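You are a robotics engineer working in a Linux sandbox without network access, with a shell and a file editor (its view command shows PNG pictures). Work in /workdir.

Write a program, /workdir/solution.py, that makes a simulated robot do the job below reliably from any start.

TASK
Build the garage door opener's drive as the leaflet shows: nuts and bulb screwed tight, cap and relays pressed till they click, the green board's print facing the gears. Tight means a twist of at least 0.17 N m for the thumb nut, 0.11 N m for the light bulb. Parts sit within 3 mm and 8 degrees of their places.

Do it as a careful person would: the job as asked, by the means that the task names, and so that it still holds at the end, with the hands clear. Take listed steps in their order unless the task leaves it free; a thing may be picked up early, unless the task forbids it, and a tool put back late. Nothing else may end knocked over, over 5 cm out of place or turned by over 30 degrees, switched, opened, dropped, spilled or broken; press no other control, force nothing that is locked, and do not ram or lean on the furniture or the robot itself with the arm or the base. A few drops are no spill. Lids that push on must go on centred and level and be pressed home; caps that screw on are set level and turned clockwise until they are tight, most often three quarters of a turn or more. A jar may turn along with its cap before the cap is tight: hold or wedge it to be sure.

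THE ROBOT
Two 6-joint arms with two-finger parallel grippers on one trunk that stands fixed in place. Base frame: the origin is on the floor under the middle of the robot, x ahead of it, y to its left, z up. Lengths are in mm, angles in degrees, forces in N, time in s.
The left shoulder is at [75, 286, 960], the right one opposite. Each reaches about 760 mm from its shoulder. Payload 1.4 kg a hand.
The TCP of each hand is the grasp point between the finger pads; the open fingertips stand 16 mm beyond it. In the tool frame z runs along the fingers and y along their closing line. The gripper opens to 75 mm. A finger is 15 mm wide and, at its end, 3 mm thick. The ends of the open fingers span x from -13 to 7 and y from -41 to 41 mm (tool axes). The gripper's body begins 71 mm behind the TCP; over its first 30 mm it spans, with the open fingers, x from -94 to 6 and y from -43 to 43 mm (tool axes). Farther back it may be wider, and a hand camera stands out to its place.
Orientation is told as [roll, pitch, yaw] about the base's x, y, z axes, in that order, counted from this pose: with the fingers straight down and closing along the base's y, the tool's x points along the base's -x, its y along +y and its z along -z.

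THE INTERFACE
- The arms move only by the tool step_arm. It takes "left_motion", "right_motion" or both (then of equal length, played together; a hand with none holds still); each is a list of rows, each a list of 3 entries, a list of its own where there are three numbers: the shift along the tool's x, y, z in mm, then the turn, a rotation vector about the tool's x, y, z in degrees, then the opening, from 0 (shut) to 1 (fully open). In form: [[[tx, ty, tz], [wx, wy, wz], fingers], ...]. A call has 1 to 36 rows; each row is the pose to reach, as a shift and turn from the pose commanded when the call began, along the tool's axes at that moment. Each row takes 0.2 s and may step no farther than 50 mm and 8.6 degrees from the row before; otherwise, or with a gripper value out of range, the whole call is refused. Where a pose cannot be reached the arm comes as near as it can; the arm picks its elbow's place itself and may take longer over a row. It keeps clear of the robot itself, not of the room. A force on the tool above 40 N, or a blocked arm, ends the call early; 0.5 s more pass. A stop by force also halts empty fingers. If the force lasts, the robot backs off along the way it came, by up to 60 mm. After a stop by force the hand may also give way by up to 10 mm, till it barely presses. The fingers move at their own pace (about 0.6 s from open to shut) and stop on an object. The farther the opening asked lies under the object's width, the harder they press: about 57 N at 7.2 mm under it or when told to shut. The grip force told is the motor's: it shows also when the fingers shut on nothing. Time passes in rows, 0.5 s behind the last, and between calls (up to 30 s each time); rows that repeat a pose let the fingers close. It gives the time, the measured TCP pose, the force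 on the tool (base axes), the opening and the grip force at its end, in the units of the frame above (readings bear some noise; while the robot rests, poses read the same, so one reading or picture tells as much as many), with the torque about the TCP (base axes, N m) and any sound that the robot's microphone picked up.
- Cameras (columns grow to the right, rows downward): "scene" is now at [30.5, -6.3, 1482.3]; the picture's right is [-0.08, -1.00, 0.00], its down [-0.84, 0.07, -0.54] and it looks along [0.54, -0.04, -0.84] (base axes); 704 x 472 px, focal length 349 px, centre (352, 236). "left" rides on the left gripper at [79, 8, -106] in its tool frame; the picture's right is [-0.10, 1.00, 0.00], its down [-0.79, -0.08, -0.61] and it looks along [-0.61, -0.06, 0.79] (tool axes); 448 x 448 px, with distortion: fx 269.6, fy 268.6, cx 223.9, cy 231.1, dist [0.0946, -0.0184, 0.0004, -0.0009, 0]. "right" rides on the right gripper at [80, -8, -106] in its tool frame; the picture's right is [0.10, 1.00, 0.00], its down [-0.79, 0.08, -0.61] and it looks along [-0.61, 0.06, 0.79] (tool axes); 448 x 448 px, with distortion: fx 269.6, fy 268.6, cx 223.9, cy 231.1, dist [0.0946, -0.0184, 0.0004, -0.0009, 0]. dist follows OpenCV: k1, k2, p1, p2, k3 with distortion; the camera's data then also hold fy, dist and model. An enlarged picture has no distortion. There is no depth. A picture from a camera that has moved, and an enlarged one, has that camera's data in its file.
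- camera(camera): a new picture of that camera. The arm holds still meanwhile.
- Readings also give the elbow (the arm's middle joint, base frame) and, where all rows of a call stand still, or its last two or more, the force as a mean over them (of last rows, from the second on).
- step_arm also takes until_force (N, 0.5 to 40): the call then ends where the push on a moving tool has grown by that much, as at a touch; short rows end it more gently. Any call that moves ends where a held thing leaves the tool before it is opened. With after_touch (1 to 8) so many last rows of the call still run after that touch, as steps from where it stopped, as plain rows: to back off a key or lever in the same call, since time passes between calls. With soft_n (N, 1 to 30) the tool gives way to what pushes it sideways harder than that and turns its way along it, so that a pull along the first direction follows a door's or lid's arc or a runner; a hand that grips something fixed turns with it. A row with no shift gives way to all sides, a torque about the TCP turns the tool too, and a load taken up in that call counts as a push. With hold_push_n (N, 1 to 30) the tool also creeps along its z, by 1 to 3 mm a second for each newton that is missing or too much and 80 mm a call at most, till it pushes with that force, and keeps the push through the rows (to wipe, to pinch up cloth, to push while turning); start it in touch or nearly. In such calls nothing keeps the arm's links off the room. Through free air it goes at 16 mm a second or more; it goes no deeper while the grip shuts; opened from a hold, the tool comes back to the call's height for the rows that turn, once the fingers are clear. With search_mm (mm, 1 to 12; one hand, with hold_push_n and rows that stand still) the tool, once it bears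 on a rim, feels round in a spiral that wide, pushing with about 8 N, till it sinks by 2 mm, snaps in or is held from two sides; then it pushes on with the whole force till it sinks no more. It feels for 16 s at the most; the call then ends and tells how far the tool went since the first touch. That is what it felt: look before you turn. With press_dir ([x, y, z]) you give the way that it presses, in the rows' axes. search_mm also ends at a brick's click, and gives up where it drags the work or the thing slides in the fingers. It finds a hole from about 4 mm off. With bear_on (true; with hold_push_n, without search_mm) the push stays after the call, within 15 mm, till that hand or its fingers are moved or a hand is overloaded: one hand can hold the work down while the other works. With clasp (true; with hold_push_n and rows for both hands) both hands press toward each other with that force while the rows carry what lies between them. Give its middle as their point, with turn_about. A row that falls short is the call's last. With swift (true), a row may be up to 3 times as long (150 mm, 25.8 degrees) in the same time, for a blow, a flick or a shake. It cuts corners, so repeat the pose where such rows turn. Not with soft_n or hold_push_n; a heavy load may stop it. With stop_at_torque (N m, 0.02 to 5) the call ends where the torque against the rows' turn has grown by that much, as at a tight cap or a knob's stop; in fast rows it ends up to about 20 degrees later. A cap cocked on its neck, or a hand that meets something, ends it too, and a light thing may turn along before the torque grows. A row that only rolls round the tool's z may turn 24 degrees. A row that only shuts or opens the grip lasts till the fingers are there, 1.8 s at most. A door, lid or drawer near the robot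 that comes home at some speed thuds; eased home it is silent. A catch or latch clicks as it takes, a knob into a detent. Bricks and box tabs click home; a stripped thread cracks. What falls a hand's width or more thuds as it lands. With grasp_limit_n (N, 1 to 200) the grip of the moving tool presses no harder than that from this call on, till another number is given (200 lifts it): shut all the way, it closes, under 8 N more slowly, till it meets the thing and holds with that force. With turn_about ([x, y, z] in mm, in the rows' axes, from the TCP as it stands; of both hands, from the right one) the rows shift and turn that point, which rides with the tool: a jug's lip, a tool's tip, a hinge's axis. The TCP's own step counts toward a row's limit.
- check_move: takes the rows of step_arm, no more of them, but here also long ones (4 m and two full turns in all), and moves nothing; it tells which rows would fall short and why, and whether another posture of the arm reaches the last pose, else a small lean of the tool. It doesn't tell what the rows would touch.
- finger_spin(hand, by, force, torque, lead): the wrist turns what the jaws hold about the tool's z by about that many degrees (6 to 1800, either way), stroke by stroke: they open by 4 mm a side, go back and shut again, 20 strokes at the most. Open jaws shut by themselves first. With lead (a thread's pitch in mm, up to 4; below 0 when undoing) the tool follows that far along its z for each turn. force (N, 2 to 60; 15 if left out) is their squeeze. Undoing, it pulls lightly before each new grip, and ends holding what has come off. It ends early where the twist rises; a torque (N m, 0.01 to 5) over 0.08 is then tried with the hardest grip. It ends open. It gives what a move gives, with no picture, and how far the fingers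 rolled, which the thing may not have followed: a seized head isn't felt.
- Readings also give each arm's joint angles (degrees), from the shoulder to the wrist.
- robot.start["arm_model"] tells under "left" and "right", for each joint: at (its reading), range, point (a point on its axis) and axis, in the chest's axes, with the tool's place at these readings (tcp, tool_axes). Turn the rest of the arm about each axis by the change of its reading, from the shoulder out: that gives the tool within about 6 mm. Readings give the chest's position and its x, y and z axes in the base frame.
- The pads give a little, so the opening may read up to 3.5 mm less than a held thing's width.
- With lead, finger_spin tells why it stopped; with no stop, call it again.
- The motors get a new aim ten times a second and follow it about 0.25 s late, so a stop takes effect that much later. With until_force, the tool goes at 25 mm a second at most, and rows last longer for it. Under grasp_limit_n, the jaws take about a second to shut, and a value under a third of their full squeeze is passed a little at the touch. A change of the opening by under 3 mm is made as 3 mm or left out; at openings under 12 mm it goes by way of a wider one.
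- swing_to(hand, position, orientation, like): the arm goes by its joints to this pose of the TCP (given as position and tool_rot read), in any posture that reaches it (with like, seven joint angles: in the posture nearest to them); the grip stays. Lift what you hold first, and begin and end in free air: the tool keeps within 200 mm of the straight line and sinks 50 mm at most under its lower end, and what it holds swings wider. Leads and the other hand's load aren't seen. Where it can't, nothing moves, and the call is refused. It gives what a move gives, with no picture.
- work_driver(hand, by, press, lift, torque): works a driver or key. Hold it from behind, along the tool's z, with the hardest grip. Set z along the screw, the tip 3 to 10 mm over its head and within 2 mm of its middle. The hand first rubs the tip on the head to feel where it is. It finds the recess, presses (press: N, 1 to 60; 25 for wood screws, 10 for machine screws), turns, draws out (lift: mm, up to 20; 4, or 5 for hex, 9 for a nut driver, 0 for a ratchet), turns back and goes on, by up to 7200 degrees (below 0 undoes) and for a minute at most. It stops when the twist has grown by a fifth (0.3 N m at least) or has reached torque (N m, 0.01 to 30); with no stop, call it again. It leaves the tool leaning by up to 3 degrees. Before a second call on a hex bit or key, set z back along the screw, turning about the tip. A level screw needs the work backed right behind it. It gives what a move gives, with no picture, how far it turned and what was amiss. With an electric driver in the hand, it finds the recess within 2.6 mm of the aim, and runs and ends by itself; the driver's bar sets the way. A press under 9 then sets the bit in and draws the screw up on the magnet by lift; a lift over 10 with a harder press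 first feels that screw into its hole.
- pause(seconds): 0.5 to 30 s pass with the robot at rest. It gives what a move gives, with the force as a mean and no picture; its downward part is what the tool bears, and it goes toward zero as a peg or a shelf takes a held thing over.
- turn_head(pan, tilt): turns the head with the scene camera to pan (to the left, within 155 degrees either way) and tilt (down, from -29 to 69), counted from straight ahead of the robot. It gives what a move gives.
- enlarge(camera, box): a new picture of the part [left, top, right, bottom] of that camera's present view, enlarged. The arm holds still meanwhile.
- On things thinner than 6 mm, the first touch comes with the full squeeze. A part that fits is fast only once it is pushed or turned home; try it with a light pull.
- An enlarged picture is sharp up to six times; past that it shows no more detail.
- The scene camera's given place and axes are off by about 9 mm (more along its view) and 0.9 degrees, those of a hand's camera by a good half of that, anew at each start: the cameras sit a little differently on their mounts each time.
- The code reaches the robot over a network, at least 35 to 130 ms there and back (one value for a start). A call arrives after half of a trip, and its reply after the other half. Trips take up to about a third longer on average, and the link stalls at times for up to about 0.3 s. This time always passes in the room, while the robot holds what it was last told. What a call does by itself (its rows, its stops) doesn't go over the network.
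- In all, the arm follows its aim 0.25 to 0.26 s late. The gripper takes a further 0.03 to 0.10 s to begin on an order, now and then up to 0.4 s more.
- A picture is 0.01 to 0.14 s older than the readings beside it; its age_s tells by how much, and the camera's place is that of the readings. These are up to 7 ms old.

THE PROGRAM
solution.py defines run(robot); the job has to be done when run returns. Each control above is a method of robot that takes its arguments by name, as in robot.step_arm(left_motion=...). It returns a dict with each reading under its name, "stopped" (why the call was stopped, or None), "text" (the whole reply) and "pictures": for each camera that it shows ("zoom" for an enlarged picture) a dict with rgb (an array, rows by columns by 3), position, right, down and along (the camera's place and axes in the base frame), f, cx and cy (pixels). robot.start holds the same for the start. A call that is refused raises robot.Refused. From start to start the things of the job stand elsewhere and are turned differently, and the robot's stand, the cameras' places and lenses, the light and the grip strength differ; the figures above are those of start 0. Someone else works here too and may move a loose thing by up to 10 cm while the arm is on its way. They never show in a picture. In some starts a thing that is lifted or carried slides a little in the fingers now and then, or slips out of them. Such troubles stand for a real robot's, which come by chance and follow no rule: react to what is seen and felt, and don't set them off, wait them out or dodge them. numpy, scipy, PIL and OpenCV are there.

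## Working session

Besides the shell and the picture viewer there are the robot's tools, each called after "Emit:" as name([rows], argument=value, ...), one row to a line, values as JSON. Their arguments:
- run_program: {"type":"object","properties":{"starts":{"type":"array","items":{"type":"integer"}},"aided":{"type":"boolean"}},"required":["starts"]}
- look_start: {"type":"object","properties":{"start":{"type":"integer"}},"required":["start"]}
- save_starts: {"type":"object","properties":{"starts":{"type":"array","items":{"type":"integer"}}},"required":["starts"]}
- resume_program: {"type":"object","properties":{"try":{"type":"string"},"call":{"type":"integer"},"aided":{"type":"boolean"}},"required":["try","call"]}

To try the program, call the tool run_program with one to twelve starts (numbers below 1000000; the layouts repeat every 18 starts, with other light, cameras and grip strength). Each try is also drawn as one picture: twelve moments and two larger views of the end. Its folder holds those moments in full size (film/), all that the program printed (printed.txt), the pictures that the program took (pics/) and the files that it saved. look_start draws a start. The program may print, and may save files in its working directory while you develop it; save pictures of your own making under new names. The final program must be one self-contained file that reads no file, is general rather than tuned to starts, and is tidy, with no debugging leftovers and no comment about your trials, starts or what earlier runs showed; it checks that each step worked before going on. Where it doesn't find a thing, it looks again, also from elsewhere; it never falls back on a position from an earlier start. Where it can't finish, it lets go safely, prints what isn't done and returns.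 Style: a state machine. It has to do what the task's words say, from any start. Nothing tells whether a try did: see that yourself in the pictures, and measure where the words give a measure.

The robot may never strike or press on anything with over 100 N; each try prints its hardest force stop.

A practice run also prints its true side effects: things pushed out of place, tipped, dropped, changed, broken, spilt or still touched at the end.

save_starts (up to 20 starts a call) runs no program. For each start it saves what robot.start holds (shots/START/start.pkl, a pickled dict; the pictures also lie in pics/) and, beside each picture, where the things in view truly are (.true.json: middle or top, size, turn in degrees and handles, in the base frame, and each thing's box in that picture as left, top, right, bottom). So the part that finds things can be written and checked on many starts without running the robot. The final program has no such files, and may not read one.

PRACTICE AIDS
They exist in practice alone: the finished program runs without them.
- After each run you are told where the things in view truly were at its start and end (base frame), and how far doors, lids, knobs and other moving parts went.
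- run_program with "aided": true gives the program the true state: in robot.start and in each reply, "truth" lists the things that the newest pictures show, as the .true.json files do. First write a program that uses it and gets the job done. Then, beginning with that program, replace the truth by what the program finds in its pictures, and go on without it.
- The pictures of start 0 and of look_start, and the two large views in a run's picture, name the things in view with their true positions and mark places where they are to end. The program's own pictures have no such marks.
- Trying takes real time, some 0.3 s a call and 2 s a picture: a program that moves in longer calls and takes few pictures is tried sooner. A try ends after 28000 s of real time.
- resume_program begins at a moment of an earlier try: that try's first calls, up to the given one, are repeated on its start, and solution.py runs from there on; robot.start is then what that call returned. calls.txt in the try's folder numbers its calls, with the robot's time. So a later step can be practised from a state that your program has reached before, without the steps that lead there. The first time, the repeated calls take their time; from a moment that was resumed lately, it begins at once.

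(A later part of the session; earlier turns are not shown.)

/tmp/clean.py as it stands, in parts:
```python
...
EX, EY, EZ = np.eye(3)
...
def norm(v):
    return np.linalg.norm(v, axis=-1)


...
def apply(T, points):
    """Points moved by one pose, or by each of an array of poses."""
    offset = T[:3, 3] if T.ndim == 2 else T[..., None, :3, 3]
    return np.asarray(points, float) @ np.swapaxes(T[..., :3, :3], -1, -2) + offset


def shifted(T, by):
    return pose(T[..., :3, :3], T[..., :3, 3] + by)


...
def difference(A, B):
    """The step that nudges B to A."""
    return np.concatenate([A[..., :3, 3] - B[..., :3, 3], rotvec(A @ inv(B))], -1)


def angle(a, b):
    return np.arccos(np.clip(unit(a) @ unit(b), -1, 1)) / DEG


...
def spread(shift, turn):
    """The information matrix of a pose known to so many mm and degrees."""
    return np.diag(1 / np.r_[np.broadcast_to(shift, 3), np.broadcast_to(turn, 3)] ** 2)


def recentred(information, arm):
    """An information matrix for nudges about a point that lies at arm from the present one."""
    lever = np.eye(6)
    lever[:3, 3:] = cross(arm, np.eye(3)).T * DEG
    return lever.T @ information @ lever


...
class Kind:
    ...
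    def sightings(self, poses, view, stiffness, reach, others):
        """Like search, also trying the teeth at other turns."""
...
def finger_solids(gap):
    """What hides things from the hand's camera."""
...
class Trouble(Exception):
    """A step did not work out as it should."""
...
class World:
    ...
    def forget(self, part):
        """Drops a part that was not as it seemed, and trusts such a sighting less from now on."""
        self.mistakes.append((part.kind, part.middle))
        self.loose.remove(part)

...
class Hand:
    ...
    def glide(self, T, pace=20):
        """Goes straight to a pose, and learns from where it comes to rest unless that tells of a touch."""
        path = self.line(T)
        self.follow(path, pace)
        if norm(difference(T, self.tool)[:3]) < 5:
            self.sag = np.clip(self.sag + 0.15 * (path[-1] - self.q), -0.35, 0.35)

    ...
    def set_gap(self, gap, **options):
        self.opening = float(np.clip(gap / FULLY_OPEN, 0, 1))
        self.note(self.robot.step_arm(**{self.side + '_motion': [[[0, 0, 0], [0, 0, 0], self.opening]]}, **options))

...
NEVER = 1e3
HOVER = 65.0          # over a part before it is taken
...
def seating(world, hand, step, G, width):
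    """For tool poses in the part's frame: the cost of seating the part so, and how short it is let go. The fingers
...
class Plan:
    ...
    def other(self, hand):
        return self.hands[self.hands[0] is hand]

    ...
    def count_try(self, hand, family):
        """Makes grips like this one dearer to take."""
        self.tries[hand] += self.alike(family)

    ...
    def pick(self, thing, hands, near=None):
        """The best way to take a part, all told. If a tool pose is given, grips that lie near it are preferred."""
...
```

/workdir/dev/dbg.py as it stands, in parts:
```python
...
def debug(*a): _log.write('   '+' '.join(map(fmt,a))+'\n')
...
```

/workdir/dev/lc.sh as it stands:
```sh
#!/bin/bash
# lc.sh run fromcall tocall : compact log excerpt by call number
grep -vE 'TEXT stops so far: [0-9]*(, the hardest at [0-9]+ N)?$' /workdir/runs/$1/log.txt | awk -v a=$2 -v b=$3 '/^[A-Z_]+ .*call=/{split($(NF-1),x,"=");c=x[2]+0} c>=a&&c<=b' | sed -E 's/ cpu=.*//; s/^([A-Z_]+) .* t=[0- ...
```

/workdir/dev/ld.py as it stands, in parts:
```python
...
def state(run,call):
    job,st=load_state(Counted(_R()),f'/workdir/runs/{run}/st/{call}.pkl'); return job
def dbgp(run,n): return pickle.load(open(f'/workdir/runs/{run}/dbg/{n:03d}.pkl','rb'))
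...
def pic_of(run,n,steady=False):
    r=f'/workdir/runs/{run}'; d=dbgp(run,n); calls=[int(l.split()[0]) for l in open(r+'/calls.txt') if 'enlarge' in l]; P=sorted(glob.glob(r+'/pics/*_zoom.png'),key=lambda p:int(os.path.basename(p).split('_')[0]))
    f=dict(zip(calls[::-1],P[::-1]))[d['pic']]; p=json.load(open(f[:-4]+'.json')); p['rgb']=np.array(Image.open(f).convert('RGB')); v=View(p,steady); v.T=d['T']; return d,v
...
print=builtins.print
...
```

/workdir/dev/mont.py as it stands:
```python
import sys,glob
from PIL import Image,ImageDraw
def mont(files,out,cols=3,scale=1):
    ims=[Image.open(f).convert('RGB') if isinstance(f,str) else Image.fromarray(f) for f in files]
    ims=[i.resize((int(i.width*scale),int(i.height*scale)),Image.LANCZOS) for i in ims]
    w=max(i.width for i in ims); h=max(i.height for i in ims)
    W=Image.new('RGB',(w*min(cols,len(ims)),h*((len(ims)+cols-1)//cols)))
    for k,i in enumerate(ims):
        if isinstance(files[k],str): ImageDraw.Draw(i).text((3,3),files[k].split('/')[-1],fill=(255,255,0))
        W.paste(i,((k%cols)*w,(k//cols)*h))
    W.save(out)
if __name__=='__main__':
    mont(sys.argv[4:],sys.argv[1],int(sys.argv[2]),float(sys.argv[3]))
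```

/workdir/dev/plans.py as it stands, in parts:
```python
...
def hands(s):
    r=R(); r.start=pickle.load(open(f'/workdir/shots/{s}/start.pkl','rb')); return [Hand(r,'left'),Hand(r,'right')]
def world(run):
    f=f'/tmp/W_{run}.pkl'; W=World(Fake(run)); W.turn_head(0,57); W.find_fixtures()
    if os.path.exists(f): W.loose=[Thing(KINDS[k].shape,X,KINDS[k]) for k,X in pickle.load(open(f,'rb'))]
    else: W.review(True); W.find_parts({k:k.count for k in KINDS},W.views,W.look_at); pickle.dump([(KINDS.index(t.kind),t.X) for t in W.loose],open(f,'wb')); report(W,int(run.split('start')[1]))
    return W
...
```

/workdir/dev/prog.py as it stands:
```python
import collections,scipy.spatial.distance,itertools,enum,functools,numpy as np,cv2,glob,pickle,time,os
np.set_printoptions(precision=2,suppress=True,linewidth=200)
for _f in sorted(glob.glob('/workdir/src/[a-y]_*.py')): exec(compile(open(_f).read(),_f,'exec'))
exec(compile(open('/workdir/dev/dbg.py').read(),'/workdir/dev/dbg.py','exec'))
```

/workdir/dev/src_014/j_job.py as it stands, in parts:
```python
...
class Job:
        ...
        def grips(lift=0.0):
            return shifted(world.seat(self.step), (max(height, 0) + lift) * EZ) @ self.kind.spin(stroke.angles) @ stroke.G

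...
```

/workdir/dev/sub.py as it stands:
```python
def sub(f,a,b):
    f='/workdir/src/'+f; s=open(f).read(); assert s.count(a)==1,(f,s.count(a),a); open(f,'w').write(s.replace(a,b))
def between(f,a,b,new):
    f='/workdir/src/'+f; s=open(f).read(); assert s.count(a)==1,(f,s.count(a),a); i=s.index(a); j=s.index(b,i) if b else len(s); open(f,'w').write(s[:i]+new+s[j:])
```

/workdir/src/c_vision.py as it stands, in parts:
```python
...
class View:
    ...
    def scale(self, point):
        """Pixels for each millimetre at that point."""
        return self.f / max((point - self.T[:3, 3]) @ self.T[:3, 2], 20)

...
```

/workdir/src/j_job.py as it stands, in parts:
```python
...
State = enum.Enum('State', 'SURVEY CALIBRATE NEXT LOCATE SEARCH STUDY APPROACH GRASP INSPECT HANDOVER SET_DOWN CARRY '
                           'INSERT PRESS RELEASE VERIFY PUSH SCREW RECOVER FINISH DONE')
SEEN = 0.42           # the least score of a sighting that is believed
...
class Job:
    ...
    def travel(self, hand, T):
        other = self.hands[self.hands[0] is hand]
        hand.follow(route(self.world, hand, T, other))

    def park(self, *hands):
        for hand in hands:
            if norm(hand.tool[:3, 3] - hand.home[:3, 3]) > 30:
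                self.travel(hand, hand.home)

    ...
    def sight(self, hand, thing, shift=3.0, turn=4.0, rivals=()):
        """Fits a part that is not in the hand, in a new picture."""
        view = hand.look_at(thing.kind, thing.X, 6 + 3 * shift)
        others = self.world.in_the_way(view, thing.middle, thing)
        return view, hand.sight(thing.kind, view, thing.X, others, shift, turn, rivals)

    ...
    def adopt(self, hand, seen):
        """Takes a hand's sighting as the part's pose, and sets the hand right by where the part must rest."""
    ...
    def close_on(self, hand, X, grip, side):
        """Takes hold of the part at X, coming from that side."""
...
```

View /tmp/m.png

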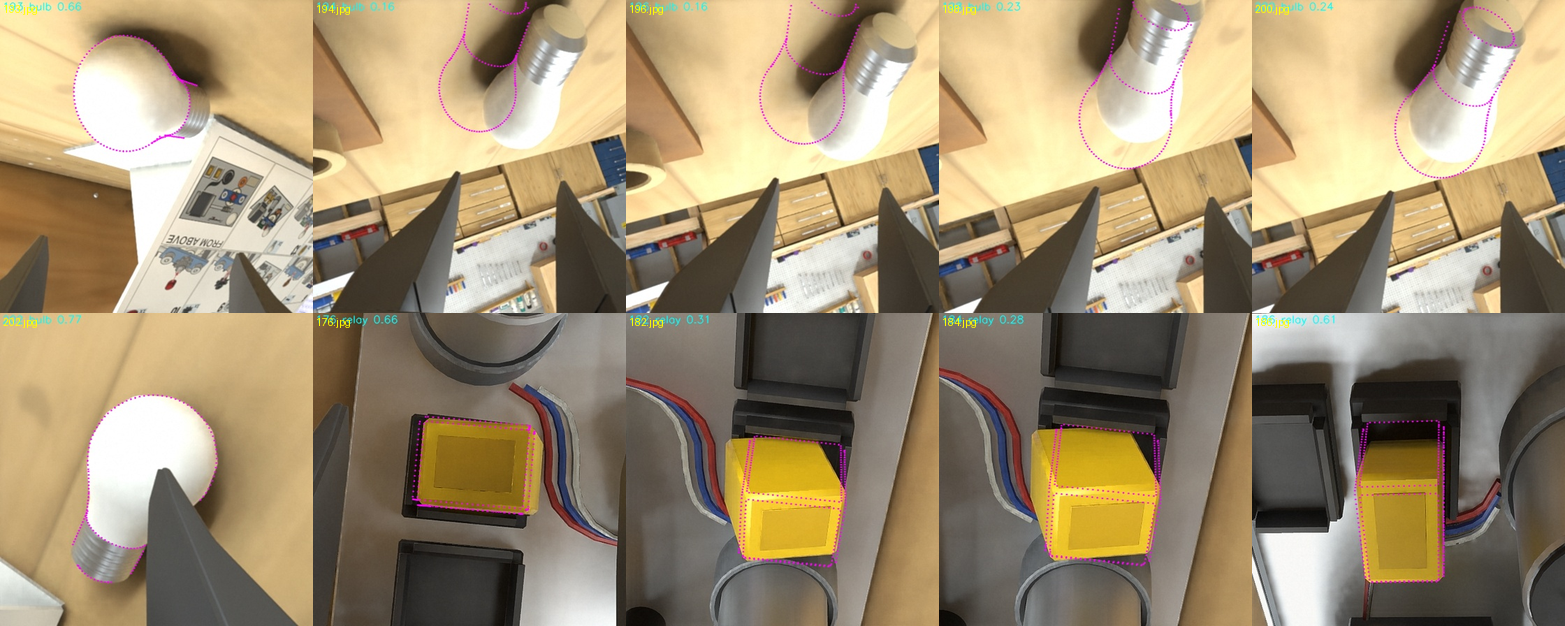

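```bash
cd /workdir/runs; ../dev/lc.sh 026_start70 30 150 | cut -c1-900 | head -30; cd ../dev; export OMP_NUM_THREADS=1; cat > /tmp/a.py <<'E'
from ld import *
r='026_start78'
job=state(r,973); h=job.hands[1]
for n in (194,196,198,200):
    d,v=pic_of(r,n); X=dbgp(r,n-1)['X']
    for shift,turn in ((12,6),(15,6)):
        middle=apply(X,BULB.middle); others=[(finger_solids(d['gap']),d['tool'])]
        st=recentred(spread(shift,(turn,)*3),X[:3,3]-middle)
        m=BULB.sightings([X],v,st,2.5*shift*v.scale(middle),others)[0]
        print(n,shift,round(m.score,2),m.count,(apply(m.X,BULB.middle)-middle).round(1))
E
PYTHONPATH=$PYTHONPATH:. python /tmp/a.py; grep -n "^def search" -A48 ../src/c_vision.py
```

```text
NEXT@45 
LOCATE@45 | chassis 0.77 1088.80 [-0.05 -0.04 -0.00 -0.00 0.00 -0.00] 
STUDY@48 | #9 sight l 0.89 206 [-3.0 5.7 3.1] turn 0.70 
APPROACH@51 | #10 sight l 0.88 212 [-0.13 0.78 0.22] turn 0.20 | pick left 13.00 lean 35 width 26 40 seat 12.37 tilt 0.09 [532.3 400.2 723.9] | #11 sight l 0.86 217 [-0.14 0.30 -0.62] turn 0.10 
GRASP@57 | reached [0.92 -0.30 0.29] | closed 24.80 26 [0.96 -0.40 0.52] 
INSPECT@64 | #12 sight l 0.81 201 [0.47 0.01 0.91] turn 0.10 | seat cost 13.65 8.00 held [8.3 0.0 23.1] [-0.57 -0.00 -0.82] 
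CARRY@65 | #13 bearings l 0.78 882 [-1.00 -0.47 -0.40] | #14 sight l 0.87 192 [0.03 -0.01 -0.01] turn 0.00 
INSERT@68 | #15 bearings l 0.75 744 [-0.24 -0.40 -0.12] | aligned [1.1 -3.2 14.8] | #16 sight l 0.80 168 [0.01 -0.01 -0.01] turn 0.10 | #17 bearings l 0.75 712 [-0.00 -0.27 -0.22] | aligned [-1.8 -1.8 17.1] [-1.0 -0.3 0.0] | lowered 0 [0.7 2.8 12.0] | lowered 1 [1.0 2.5 12.0] | lowered 2 [0.7 2.0 12.0] | lowered 3 [1.4 -1.1 10.0] | #18 sight l 0.86 177 [-0.09 0.07 0.03] turn 0.20 | #19 bearings l 0.74 747 [1.4 2.3 0.1] | aligned [1.3 -1.4 16.8] [1.2 -0.6 0.0] | lowered 0 [-0.0 1.6 12.2] | lowered 1 [2.9 1.6 12.5] | lowered 2 [2.3 1.3 11.9] | lowered 3 [2.2 0.9 11.8] | #20 sight l 0.89 177 [0.00 0.01 -0.02] turn 0.20 | #21 bearings l 0.75 748 [0.21 -0.10 -0.26] | aligned [-1.7 -1.3 13.8] [-0.6 1.4 0.0] | #22 sight l 0.89 172 [-0.03 0.01 0.02] turn 0.00 | #23 bearings l 0.75 764 [-0.04 0.11 0.42] | aligned [-2.5 -4.6 14.0] [-0.7 -1.7 0.0] | #24 sight l 0.85 162 [0.08 -0.04 -0.03] turn 0.00
RECOVER@129 
INSPECT@131 | #29 sight l 0.88 190 [-0.02 -0.01 0.01] turn 0.00 | seat cost 13.68 8.00 held [8.4 0.0 23.1] [-0.58 -0.00 -0.81] 
CARRY@132 | #30 bearings l 0.77 890 [-0.00 -0.11 0.10] | #31 sight l 0.86 200 [-0.04 0.03 0.01] turn 0.00 
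INSERT@135 | #32 bearings l 0.74 759 [0.37 0.44 -0.20] | aligned [-1.1 0.9 16.6] [-0.40 0.69 0.00] | lowered 0 [0.3 0.6 11.5] | lowered 1 [1.4 -0.2 5.7] 
RELEASE@139 
VERIFY@142 | #33 bearings l 0.77 756 [0.8 2.1 -0.9] | #34 sight l 0.89 109 [-0.18 0.62 0.69] turn 0.20 | verify 0.89 [-0.43 -0.01 0.35] [0.43 0.35 0.16] 
NEXT@145 
LOCATE@145 | chassis 0.77 1052.80 [-0.05 -0.04 -0.00 -0.00 0.00 -0.00] 
STUDY@149 | lag l [-0.0 0.6 -1.0 0.3 -0.4 0.0] | #35 sight l 0.85 225 [-0.8 -1.6 1.3] turn 0.20 
194 12 0.15 161.35 [ 7.4 -2.8 22. ]
194 15 0.15 149.3 [11.  11.2 21.9]
196 12 0.14 112.19999999999999 [ 13.6  -1.2 -17.2]
196 15 0.26 135.64 [17.8 11.8 23.6]
198 12 0.62 131.525 [15.6  1.7  1. ]
198 15 0.62 131.525 [15.6  1.7  1. ]
200 12 0.59 150.825 [14.1  0.3  3.4]
200 15 0.59 150.825 [14.1  0.3  3.4]
214:def search(shape, poses, view, stiffness, reach, others=(), best=3, turning=False, reaches=(10, 7, 5, 3)):
215-    """Fits, the best first, of a shape that lies in about one of these poses."""
216-    matches = [fit(shape, X, [view], X, stiffness, reaches, others)
217-               for _, X in roughly(shape, poses, view, reach, others, turning)[:best]]
218-    return sorted(matches, key=lambda match: -match.score) or [Match(poses[0])]
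219-
220-
221-def polished(shape, match, view, stiffness, shifts, others=()):
222-    """The best of the fits that start from a match and from these shifts of it."""
223-    fits = [fit(shape, X, [view], X, stiffness, (5, 4, 3), others) for X in shifted(match.X, shifts)]
224-    return max([match] + fits, key=lambda entry: entry.score)
225-
226-
227-def peaks(mask, size, count):
228-    """The pixels around which most of a mask lies, for things of about this size."""
229-    density = cv2.GaussianBlur(mask.astype(np.float32), (0, 0), size / 3)
230-    found = []
231-    for _ in range(count):
232-        _, most, _, where = cv2.minMaxLoc(density)
233-        if most < 0.12:
234-            break
235-        found.append((most, np.array(where, float)))
236-        cv2.circle(density, where, int(size), 0, -1)
237-    return found
238-
239-
240-def line_contrast(view, middle, along, across):
241-    """How sharply a thin line or step shows within a millimetre of this stretch."""
242-    image, best = np.log(view.rgb.astype(np.float32) + 8), 0.0
243-    a, b = (grid[..., None] for grid in np.meshgrid(np.arange(-2, 2.01, 0.1), np.linspace(-1, 1, 100)))
244-    for skew in np.linspace(-0.06, 0.06, 5) * norm(along):
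245-        red, green, _ = view.sample(image, middle + b * along + (a + skew * b) * across).mean(0).T
246-        profile = np.c_[(red + green) / 2, 2 * (red - green)]
247-        best = max(best, norm(profile[7:-7] - (profile[4:-10] + profile[10:-4]) / 2).max())
248-    return best
```

```bash
cd /workdir/dev; export OMP_NUM_THREADS=1; python - <<'E'
from sub import *
between('j_job.py','    def approach(self):','    def close_on(self','''    def find_again(self, hand, *searches):
        """The part's pose in a new picture. Each search gives how far off it may be and the least score."""
        for shift, least in searches:
            match = self.sight(hand, self.part, shift)[1]
            if match.score > least:
                return match.X
        raise Trouble('the part is no longer where it was')

    def approach(self):
        part = self.part
        self.pick = self.plan.pick(part, self.hands)
        if self.pick.cost >= NEVER:
            self.world.forget(part)
            raise Trouble('no hand can take the part')
        hand = self.hand = self.pick.hand
        self.park(self.plan.other(hand))
        hand.set_gap(max(self.pick.gap, 55))
        try:
            self.travel(hand, shifted(part.X @ self.pick.G, HOVER * EZ))
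            self.adopt(hand, self.find_again(hand, (5, SEEN), (12, SEEN + 0.15)))
        except Trouble:
            self.plan.count_try(hand, self.pick.family)
            raise
        again = self.plan.pick(part, [hand], near=hand.tool)
        self.pick = again if again.cost < NEVER else self.pick
        debug('pick', hand.side, self.pick.cost, 'lean', self.plan.grips.lean[self.pick.family], 'width', self.pick.width, self.pick.gap,
              'seat', self.plan.seating[hand][self.pick.family], 'tilt', angle(part.X[:3, 2], EZ), part.middle)
        if norm(difference(part.X @ self.pick.G, hand.tool)[3:]) > 15:
            self.travel(hand, shifted(part.X @ self.pick.G, HOVER * EZ))
        hand.retreat = shifted(part.X @ self.pick.G, HOVER * EZ)
        hand.set_gap(max(self.pick.gap, 40))
        hand.glide(shifted(part.X @ self.pick.G, 32 * EZ))
        part.X = self.find_again(hand, (3, SEEN))
        return State.GRASP

''')
E
grep -l Traceback /workdir/runs/02[1-6]*/log.txt /workdir/runs/02[1-6]*/printed.txt; grep -n "def dev_run" -A42 dbg.py; python build.py /tmp/clean.py; grep -n "^# ---" -A1 /tmp/clean.py | grep -v -- "-----" | grep "#"; sed -n 1,330p /tmp/clean.py
```

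```text
76:def dev_run(robot,only=None,resume=None,skip=True,limit=1800,troubles=2,ghosts=False):
77-    "runs the job; a failed step is skipped so that later ones get tried"
78-    global print
79-    LIMIT[0]=limit; Job.TROUBLES_PER_STEP=troubles; R=Counted(robot); out=[]; print=lambda *a:(debug('!!',*a),out.append(' '.join(map(fmt,a))))
80-    if resume: job,state=load_state(R,resume)
81-    else: job,state=Job(R),State.SURVEY
82-    _job[0]=job; nxt=job.next; failed=[]
83-    def next_():
84-        while only and job.todo and not only(job.todo[0]):
85-            st=job.todo.pop(0); job.skipped=getattr(job,'skipped',[])+[st]
86-        r=nxt()
87-        if ghosts and r is State.LOCATE: ghost(job)
88-        return r
89-    job.next=next_; job.missing=lambda:collections.Counter(s.kind for s in job.todo+getattr(job,'skipped',[]))-collections.Counter(t.kind for t in job.world.loose)
90-    try:
91-        while True:
92-            job.run(state)
93-            if not(skip and job.todo and job.step): break
94-            failed.append(job.todo.pop(0).name); state=State.NEXT
95-            if STEPS.index(job.step)<8: job.todo=[s for s in job.todo if STEPS.index(s)>11]
96-    except Late: debug('LATE'); _print('late at',job.step.name)
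97-    except Exception:
98-        import traceback; debug(traceback.format_exc()); _print(traceback.format_exc()[-500:])
99-    _print('failed:',failed,'troubles:',len([o for o in out if ': ' in o and 'not done' not in o]))
100-def debug_search(world,view,kind):
101-    im=view.rgb.copy(); im[view.free==0]//=3
102-    for t in world.loose:
103-        if t.kind is kind:
104-            for u in seen_edges(t.shape,t.X,view,most=3000)[1]: cv2.circle(im,tuple(np.rint(u*8).astype(int)),5,(255,0,255),-1,cv2.LINE_AA,3)
105-    n=snap(f'search {kind.name}',view,im,dict(kind=kind.name,wood=view.wood)); debug(f'#{n} search',view.wood,world.wood,[t.middle.round() for t in world.loose if t.kind is kind])
106-
107-def ghost(job):
108-    "how well an empty seat passes for a full one"
109-    g=Thing(job.kind.shape,job.world.seat(job.step),job.kind); views=[]
110-    try:
111-        for k in range(2):
112-            hand=job.view_closely(g,views); hand.take_bearings(job.world,6.0)
113-            view,m=job.sight(hand,g,4,3); views.append(view)
114-            debug('GHOST',job.kind.name,m.score,int(m.count),np.array(job.misplaced(job.on_axis(view,m.X))))
115-    except Trouble as e: debug('GHOST',e)
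2681 lines; over 120: 0 max 120
18-# Geometry: poses are 4 x 4 matrices, lengths are in mm and angles in degrees
148-# Shapes: the edges that a camera can see of a thing, and the solids that hide or block others
308-# Vision: shapes are matched to the edges in pictures
558-# The kit. Parts have their origin in the middle of their underside; the chassis has it on the
867-# The hand, in the tool's axes
929-# Arms: geometry, what the pictures teach about the hand's true place, and soft, sticky joints
931-JOINTS = [0, 1, 3, 4, 5, 6]                                   # of the seven readings
1059-# The bench as the scene camera shows it
1401-# A hand: it moves by joint aims that make up for friction, and pushes by aiming past its place
1659-# Planning: which hand takes a part how, whether it must change hands, and the ways between
2036-# The job, as a state machine
"""Builds the garage door opener's drive with two arms, part by part in the leaflet's order.

The chassis, the trays and the parts are found by fitting their shapes to the edges in the cameras' pictures. The
same pictures teach where the hands truly are. Each part is looked at closely, taken, passed from hand to hand if
it lies the wrong way round, seated, pressed or screwed home, and looked at again before the next one is begun.
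Lengths are in mm, angles in degrees, forces in N; a pose is a 4 x 4 matrix in the base frame.
"""
import collections
import enum
import functools
import itertools

import cv2
import numpy as np
import scipy.spatial.distance

# ---------------------------------------------------------------------------------------------
# Geometry: poses are 4 x 4 matrices, lengths are in mm and angles in degrees
# ---------------------------------------------------------------------------------------------
EX, EY, EZ = np.eye(3)
DEG = np.pi / 180
FINGERS_DOWN = np.diag([-1.0, 1.0, -1.0])


def norm(v):
    return np.linalg.norm(v, axis=-1)


def unit(v):
    v = np.asarray(v, float)
    return v / np.maximum(norm(v), 1e-9)[..., None]


def cross(a, b):
    a, b = np.asarray(a, float), np.asarray(b, float)
    return a[..., [1, 2, 0]] * b[..., [2, 0, 1]] - a[..., [2, 0, 1]] * b[..., [1, 2, 0]]


def rot(vector):
    """The rotation matrix of a rotation vector."""
    return cv2.Rodrigues(np.asarray(vector, float) * DEG)[0]


def rotvec(R):
    """The rotation vectors of rotation matrices."""
    skew = (R[..., [2, 0, 1], [1, 2, 0]] - R[..., [1, 2, 0], [2, 0, 1]]) / 2
    cosine = (R[..., 0, 0] + R[..., 1, 1] + R[..., 2, 2] - 1) / 2
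    return unit(skew) * np.arctan2(norm(skew), cosine)[..., None] / DEG


def turns(axis, degrees):
    """Rotation matrices about the x, y or z axis (0, 1, 2), for any array of angles."""
    degrees = np.asarray(degrees, float)
    R = np.zeros(degrees.shape + (3, 3))
    a, b = (axis + 1) % 3, (axis + 2) % 3
    R[..., axis, axis] = 1
    R[..., a, a] = R[..., b, b] = np.cos(degrees * DEG)
    R[..., b, a] = np.sin(degrees * DEG)
    R[..., a, b] = -R[..., b, a]
    return R


def pose(R=np.eye(3), at=(0, 0, 0)):
    T = np.zeros(np.broadcast_shapes(R.shape[:-2], np.shape(at)[:-1]) + (4, 4))
    T[..., :3, :3], T[..., :3, 3], T[..., 3, 3] = R, at, 1
    return T


def inv(T):
    back = np.swapaxes(T[..., :3, :3], -1, -2)
    return pose(back, -(back @ T[..., :3, 3:])[..., 0])


def apply(T, points):
    """Points moved by one pose, or by each of an array of poses."""
    offset = T[:3, 3] if T.ndim == 2 else T[..., None, :3, 3]
    return np.asarray(points, float) @ np.swapaxes(T[..., :3, :3], -1, -2) + offset


def shifted(T, by):
    return pose(T[..., :3, :3], T[..., :3, 3] + by)


def turned(T, vector, about):
    """T turned about a point; the vector and the point are in T's parent frame."""
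    R = rot(vector)
    return pose(R, about - R @ about) @ T


def nudged(T, step):
    """T shifted by step[:3] and turned about its own origin by step[3:], in its parent's axes."""
    return pose(rot(step[3:]) @ T[:3, :3], T[:3, 3] + step[:3])


def difference(A, B):
    """The step that nudges B to A."""
    return np.concatenate([A[..., :3, 3] - B[..., :3, 3], rotvec(A @ inv(B))], -1)


def angle(a, b):
    return np.arccos(np.clip(unit(a) @ unit(b), -1, 1)) / DEG


def arc(a, b):
    """The shortest rotation vector that takes direction a to direction b."""
    axis = cross(a, b)
    if norm(axis) < 1e-6:
        axis = cross(a, EX if abs(unit(a)[0]) < 0.9 else EY)
    return unit(axis) * angle(a, b)


def heading(v):
    return np.arctan2(v[..., 1], v[..., 0]) / DEG


def level(bearing):
    """The horizontal unit vector of a heading."""
    return turns(2, bearing)[..., 0]


def aim(bearing, lean, roll=0.0):
    """Tool axes: fingers down with the camera behind, leant toward the bearing, then sideways."""
    return turns(2, bearing) @ turns(1, -np.asarray(lean)) @ turns(0, roll) @ FINGERS_DOWN


def from_rpy(rpy):
    return aim(rpy[2], -rpy[1], rpy[0])


def to_rpy(R):
    R = R @ FINGERS_DOWN
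    return [heading(R[2, [2, 1]]), -np.arcsin(R[2, 0]) / DEG, heading(R[:, 0])]


def spread(shift, turn):
    """The information matrix of a pose known to so many mm and degrees."""
    return np.diag(1 / np.r_[np.broadcast_to(shift, 3), np.broadcast_to(turn, 3)] ** 2)


def recentred(information, arm):
    """An information matrix for nudges about a point that lies at arm from the present one."""
    lever = np.eye(6)
    lever[:3, 3:] = cross(arm, np.eye(3)).T * DEG
    return lever.T @ information @ lever


# ---------------------------------------------------------------------------------------------
# Shapes: the edges that a camera can see of a thing, and the solids that hide or block others
# ---------------------------------------------------------------------------------------------
class Shape:
    def __init__(self, spacing=1.2):
        self.spacing = spacing
        self.edges = np.zeros((0, 7))     # point, tangent, weight
        self.flanks = np.zeros((0, 10))   # point on axis, axis, radius, slope, side, weight
        self.tubes = np.zeros((0, 10))    # foot, axis, length, outer and inner radius, radius with teeth
        self.boxes = np.zeros((0, 6))     # lowest and highest corner
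        self.globe = None                 # centre, radius, and the height where it begins

    def path(self, points, weight=1.0, closed=False):
        points = np.array(points, float)
        for a, b in zip(points, np.roll(points, -1, 0) if closed else points[1:]):
            n = max(1, round(np.linalg.norm(b - a) / self.spacing))
            along = a + np.outer((np.arange(n) + 0.5) / n, b - a)
            self.edges = np.r_[self.edges, np.c_[along, np.tile(np.r_[unit(b - a), weight], (n, 1))]]
        return self

    def ring(self, centre, radius, axis=EZ, weight=1.0):
        n = max(14, round(2 * np.pi * radius / self.spacing))
        u = unit(cross(axis, EY))
        phi = np.arange(n)[:, None] * 2 * np.pi / n
        out = np.cos(phi) * u + np.sin(phi) * cross(axis, u)
        self.edges = np.r_[self.edges, np.c_[centre + radius * out, cross(axis, out), np.full(n, weight)]]
        return self

    def lathe(self, profile, at=(0, 0, 0), axis=EZ, bore=0.0):
        """A turned body. The profile lists (radius, height, weight of the edge there), upward."""
        at = np.array(at, float)
        for r, h, weight in profile:
            self.ring(at + h * axis, r, axis, weight)
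        for (r0, h0, _), (r1, h1, _) in zip(profile, profile[1:]):
            if h1 <= h0:
                continue
            n = max(1, round((h1 - h0) / self.spacing))
            for t in (np.arange(n) + 0.5) / n:
                row = np.r_[at + (h0 + t * (h1 - h0)) * axis, axis, r0 + t * (r1 - r0), (r1 - r0) / (h1 - h0)]
                self.flanks = np.r_[self.flanks, [np.r_[row, 1, 1], np.r_[row, -1, 1]]]
            self.tube(at + h0 * axis, h1 - h0, min(r0, r1), bore, axis, max(r0, r1))
        return self

    def ball(self, height, radius, lowest):
        """A globe on the z axis, above the given latitude."""
        latitudes = np.linspace(lowest, 88, 9) * DEG
        profile = np.c_[radius * np.cos(latitudes), height + radius * np.sin(latitudes)]
        for (r0, h0), (r1, h1) in zip(profile, profile[1:]):
            self.tube(h0 * EZ, h1 - h0, min(r0, r1), widest=max(r0, r1))
        self.globe = height * EZ, radius, profile[0, 1]
        return self

    def tube(self, foot, length, outer, inner=0.0, axis=EZ, widest=0.0):
        self.tubes = np.r_[self.tubes, [np.r_[foot, axis, length, outer, inner, max(outer, widest)]]]
        return self

    def teeth(self, count, root, tip, low, high, bore, pointed=False):
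        tooth = ((root, -0.5), (tip, 0)) if pointed else ((root, -0.37), (tip, -0.13), (tip, 0.13), (root, 0.37))
        corners = np.array([r * level(360 * (k + d) / count) for k in range(count) for r, d in tooth])
        fine, self.spacing = self.spacing, 1.0 if pointed else min(3.0, 60 / count)
        for z in (low, high):
            self.path(corners + z * EZ, 0.5, closed=True)
        self.spacing = 4.5
        for corner in corners[norm(corners) > (root + tip) / 2]:
            self.path([corner + low * EZ, corner + high * EZ], 0.5)
        self.spacing = fine
        return self.tube(low * EZ, high - low, root, bore, widest=tip)

    def box(self, low, high, weight=1.0):
        self.boxes = np.r_[self.boxes, [np.r_[low, high]]]
        if weight:
            corners = [(low[0], low[1]), (high[0], low[1]), (high[0], high[1]), (low[0], high[1])]
            for z in (low[2], high[2]):
                self.path([(*c, z) for c in corners], weight, closed=True)
            for c in corners:
                self.path([(*c, low[2]), (*c, high[2])], weight)
        return self

    def bevelled_box(self, low, high, bevel):
        for k, inset in enumerate(bevel * (1 - np.eye(3))):
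            self.box(low + inset, high - inset, 0)
            for face in (low[k], high[k]):
                ends = np.delete(high, k) - bevel, np.delete(low, k) + bevel
                corners = np.where([(0, 0), (0, 1), (1, 1), (1, 0)], *ends)
                self.path(np.insert(corners, k, face, 1), 0.7, closed=True)
        return self

    def outline(self, eye):
        """Points, tangents and weights of all edges for an eye at this place, hidden or not."""
        centre, axis, (radius, slope, side, weight) = self.flanks[:, :3], self.flanks[:, 3:6], self.flanks[:, 6:].T
        up = np.sum((eye - centre) * axis, 1)
        out = eye - centre - up[:, None] * axis
        cosine = (radius + slope * up) / np.maximum(np.linalg.norm(out, axis=1), 1e-6)
        out = unit(out)
        out = cosine[:, None] * out + (side * np.sqrt(np.maximum(1 - cosine ** 2, 0)))[:, None] * cross(axis, out)
        flank = np.c_[centre + radius[:, None] * out, unit(axis + slope[:, None] * out), weight * (abs(cosine) < 1)]
        if self.globe is None:
            return np.r_[self.edges, flank]
        centre, radius, lowest = self.globe
        toward, sine = unit(eye - centre), min(1.0, radius / norm(eye - centre))
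        out = level(np.arange(0, 360, 4.0)) @ rot(arc(EZ, toward)).T
        rim = centre + radius * (sine * toward + np.sqrt(1 - sine ** 2) * out)
        return np.r_[self.edges, flank, np.c_[rim, cross(toward, out), rim[:, 2] > lowest]]

    def hulls(self):
        """For each solid, points whose convex hull it is."""
        phi = np.arange(14)[:, None] * 2 * np.pi / 14
        for row in self.tubes:
            u = unit(cross(row[3:6], EY))
            rim = row[:3] + (row[7] + row[9]) / 2 * (np.cos(phi) * u + np.sin(phi) * cross(row[3:6], u))
            yield np.r_[rim, rim + row[6] * row[3:6]]
        for row in self.boxes:
            yield np.array(list(itertools.product(*row.reshape(2, 3).T)))

    def hides(self, points, eye, grow=-0.12):
        """Which points the solids, grown by so much, hide from the eye."""
        ray = (points - eye).astype(np.float32)
        end = (1 - 0.3 / np.linalg.norm(ray, axis=1))[:, None]
        hidden = np.zeros(len(points), bool)
        with np.errstate(divide='ignore', invalid='ignore'):
            if len(self.boxes):
                near, far = 0, end
                for k in range(3):
                    a = (self.boxes[:, k] - grow - eye[k]).astype(np.float32) / ray[:, k, None]
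                    b = (self.boxes[:, k + 3] + grow - eye[k]).astype(np.float32) / ray[:, k, None]
                    near, far = np.maximum(near, np.minimum(a, b)), np.minimum(far, np.maximum(a, b))
                hidden |= (near < far).any(1)
            if len(self.tubes):
                axis, (length, outer, inner) = self.tubes[:, 3:6], self.tubes[:, 6:9].T
                start = eye - self.tubes[:, :3]
                height, climb = np.sum(start * axis, 1), ray @ axis.T
                start = start - height[:, None] * axis
                a, b = (-grow - height) / climb, (length + grow - height) / climb
                square = np.sum(ray ** 2, 1)[:, None] - climb ** 2
                middle = -(ray @ start.T) / square
                miss = np.sum(start ** 2, 1) - middle ** 2 * square
                half = np.sqrt(((outer + grow) ** 2 - miss) / square)
                near = np.maximum(np.maximum(np.minimum(a, b), middle - half), 0)
                far = np.minimum(np.minimum(np.maximum(a, b), middle + half), end)
                half = np.sqrt((np.where(inner > 0, inner - grow, 0) ** 2 - miss) / square)
                hidden |= ((near < far) & ~((near > middle - half) & (far < middle + half))).any(1)
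        return hidden

    def distance(self, points):
        """How far each point is from the nearest solid; bores count as filled."""
        best = np.full(len(points), 1e3)
        if len(self.boxes):
            out = np.maximum(self.boxes[:, :3] - points[:, None], points[:, None] - self.boxes[:, 3:])
            best = np.min(np.linalg.norm(np.maximum(out, 0), axis=2) + np.minimum(out.max(2), 0), 1)
        if len(self.tubes):
            axis, length, outer = self.tubes[:, 3:6], self.tubes[:, 6], self.tubes[:, 9]
            off = points[:, None] - self.tubes[:, :3]
            height = np.sum(off * axis, 2)
            side = np.sqrt(np.maximum(np.sum(off ** 2, 2) - height ** 2, 0)) - outer
            over = np.maximum(-height, height - length)
            gap = np.hypot(np.maximum(side, 0), np.maximum(over, 0)) + np.minimum(np.maximum(side, over), 0)
            best = np.minimum(best, gap.min(1))
        return best


# ---------------------------------------------------------------------------------------------
# Vision: shapes are matched to the edges in pictures
# ---------------------------------------------------------------------------------------------
CHANNELS = np.array([[0.33, 0.34, 0.33], [0.7, -0.7, 0], [0.3, 0.3, -0.6]], np.float32)


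class View:
    """A picture without distortion, the camera's pose T, the pixels that are free to be used, and the hue that the
    bench's wood has in this camera."""

    def __init__(self, picture, steady=True, wood=None):
        self.rgb, self.steady, self.wood = np.asarray(picture['rgb']), steady, wood
        self.f, self.centre = picture['f'], np.array([picture['cx'], picture['cy']]) - 0.5
        along = unit(picture['along'])
        right = unit(cross(picture['down'], along))
        self.T = pose(np.c_[right, cross(along, right), along], picture['position'])
        self.soft = cv2.GaussianBlur(cv2.transform(self.rgb.astype(np.float32), CHANNELS), (0, 0), 0.7)
        self.free = np.ones(self.rgb.shape[:2], np.uint8)
        self.glare = cv2.erode(np.uint8(self.rgb.min(2) > 244), np.ones((5, 5), np.uint8))
        self.fields, self.obstacles = {}, []

    def project(self, points):
        local = (points - self.T[:3, 3]) @ self.T[:3, :3]
        return local[..., :2] / np.maximum(local[..., 2:], 1) * self.f + self.centre
```

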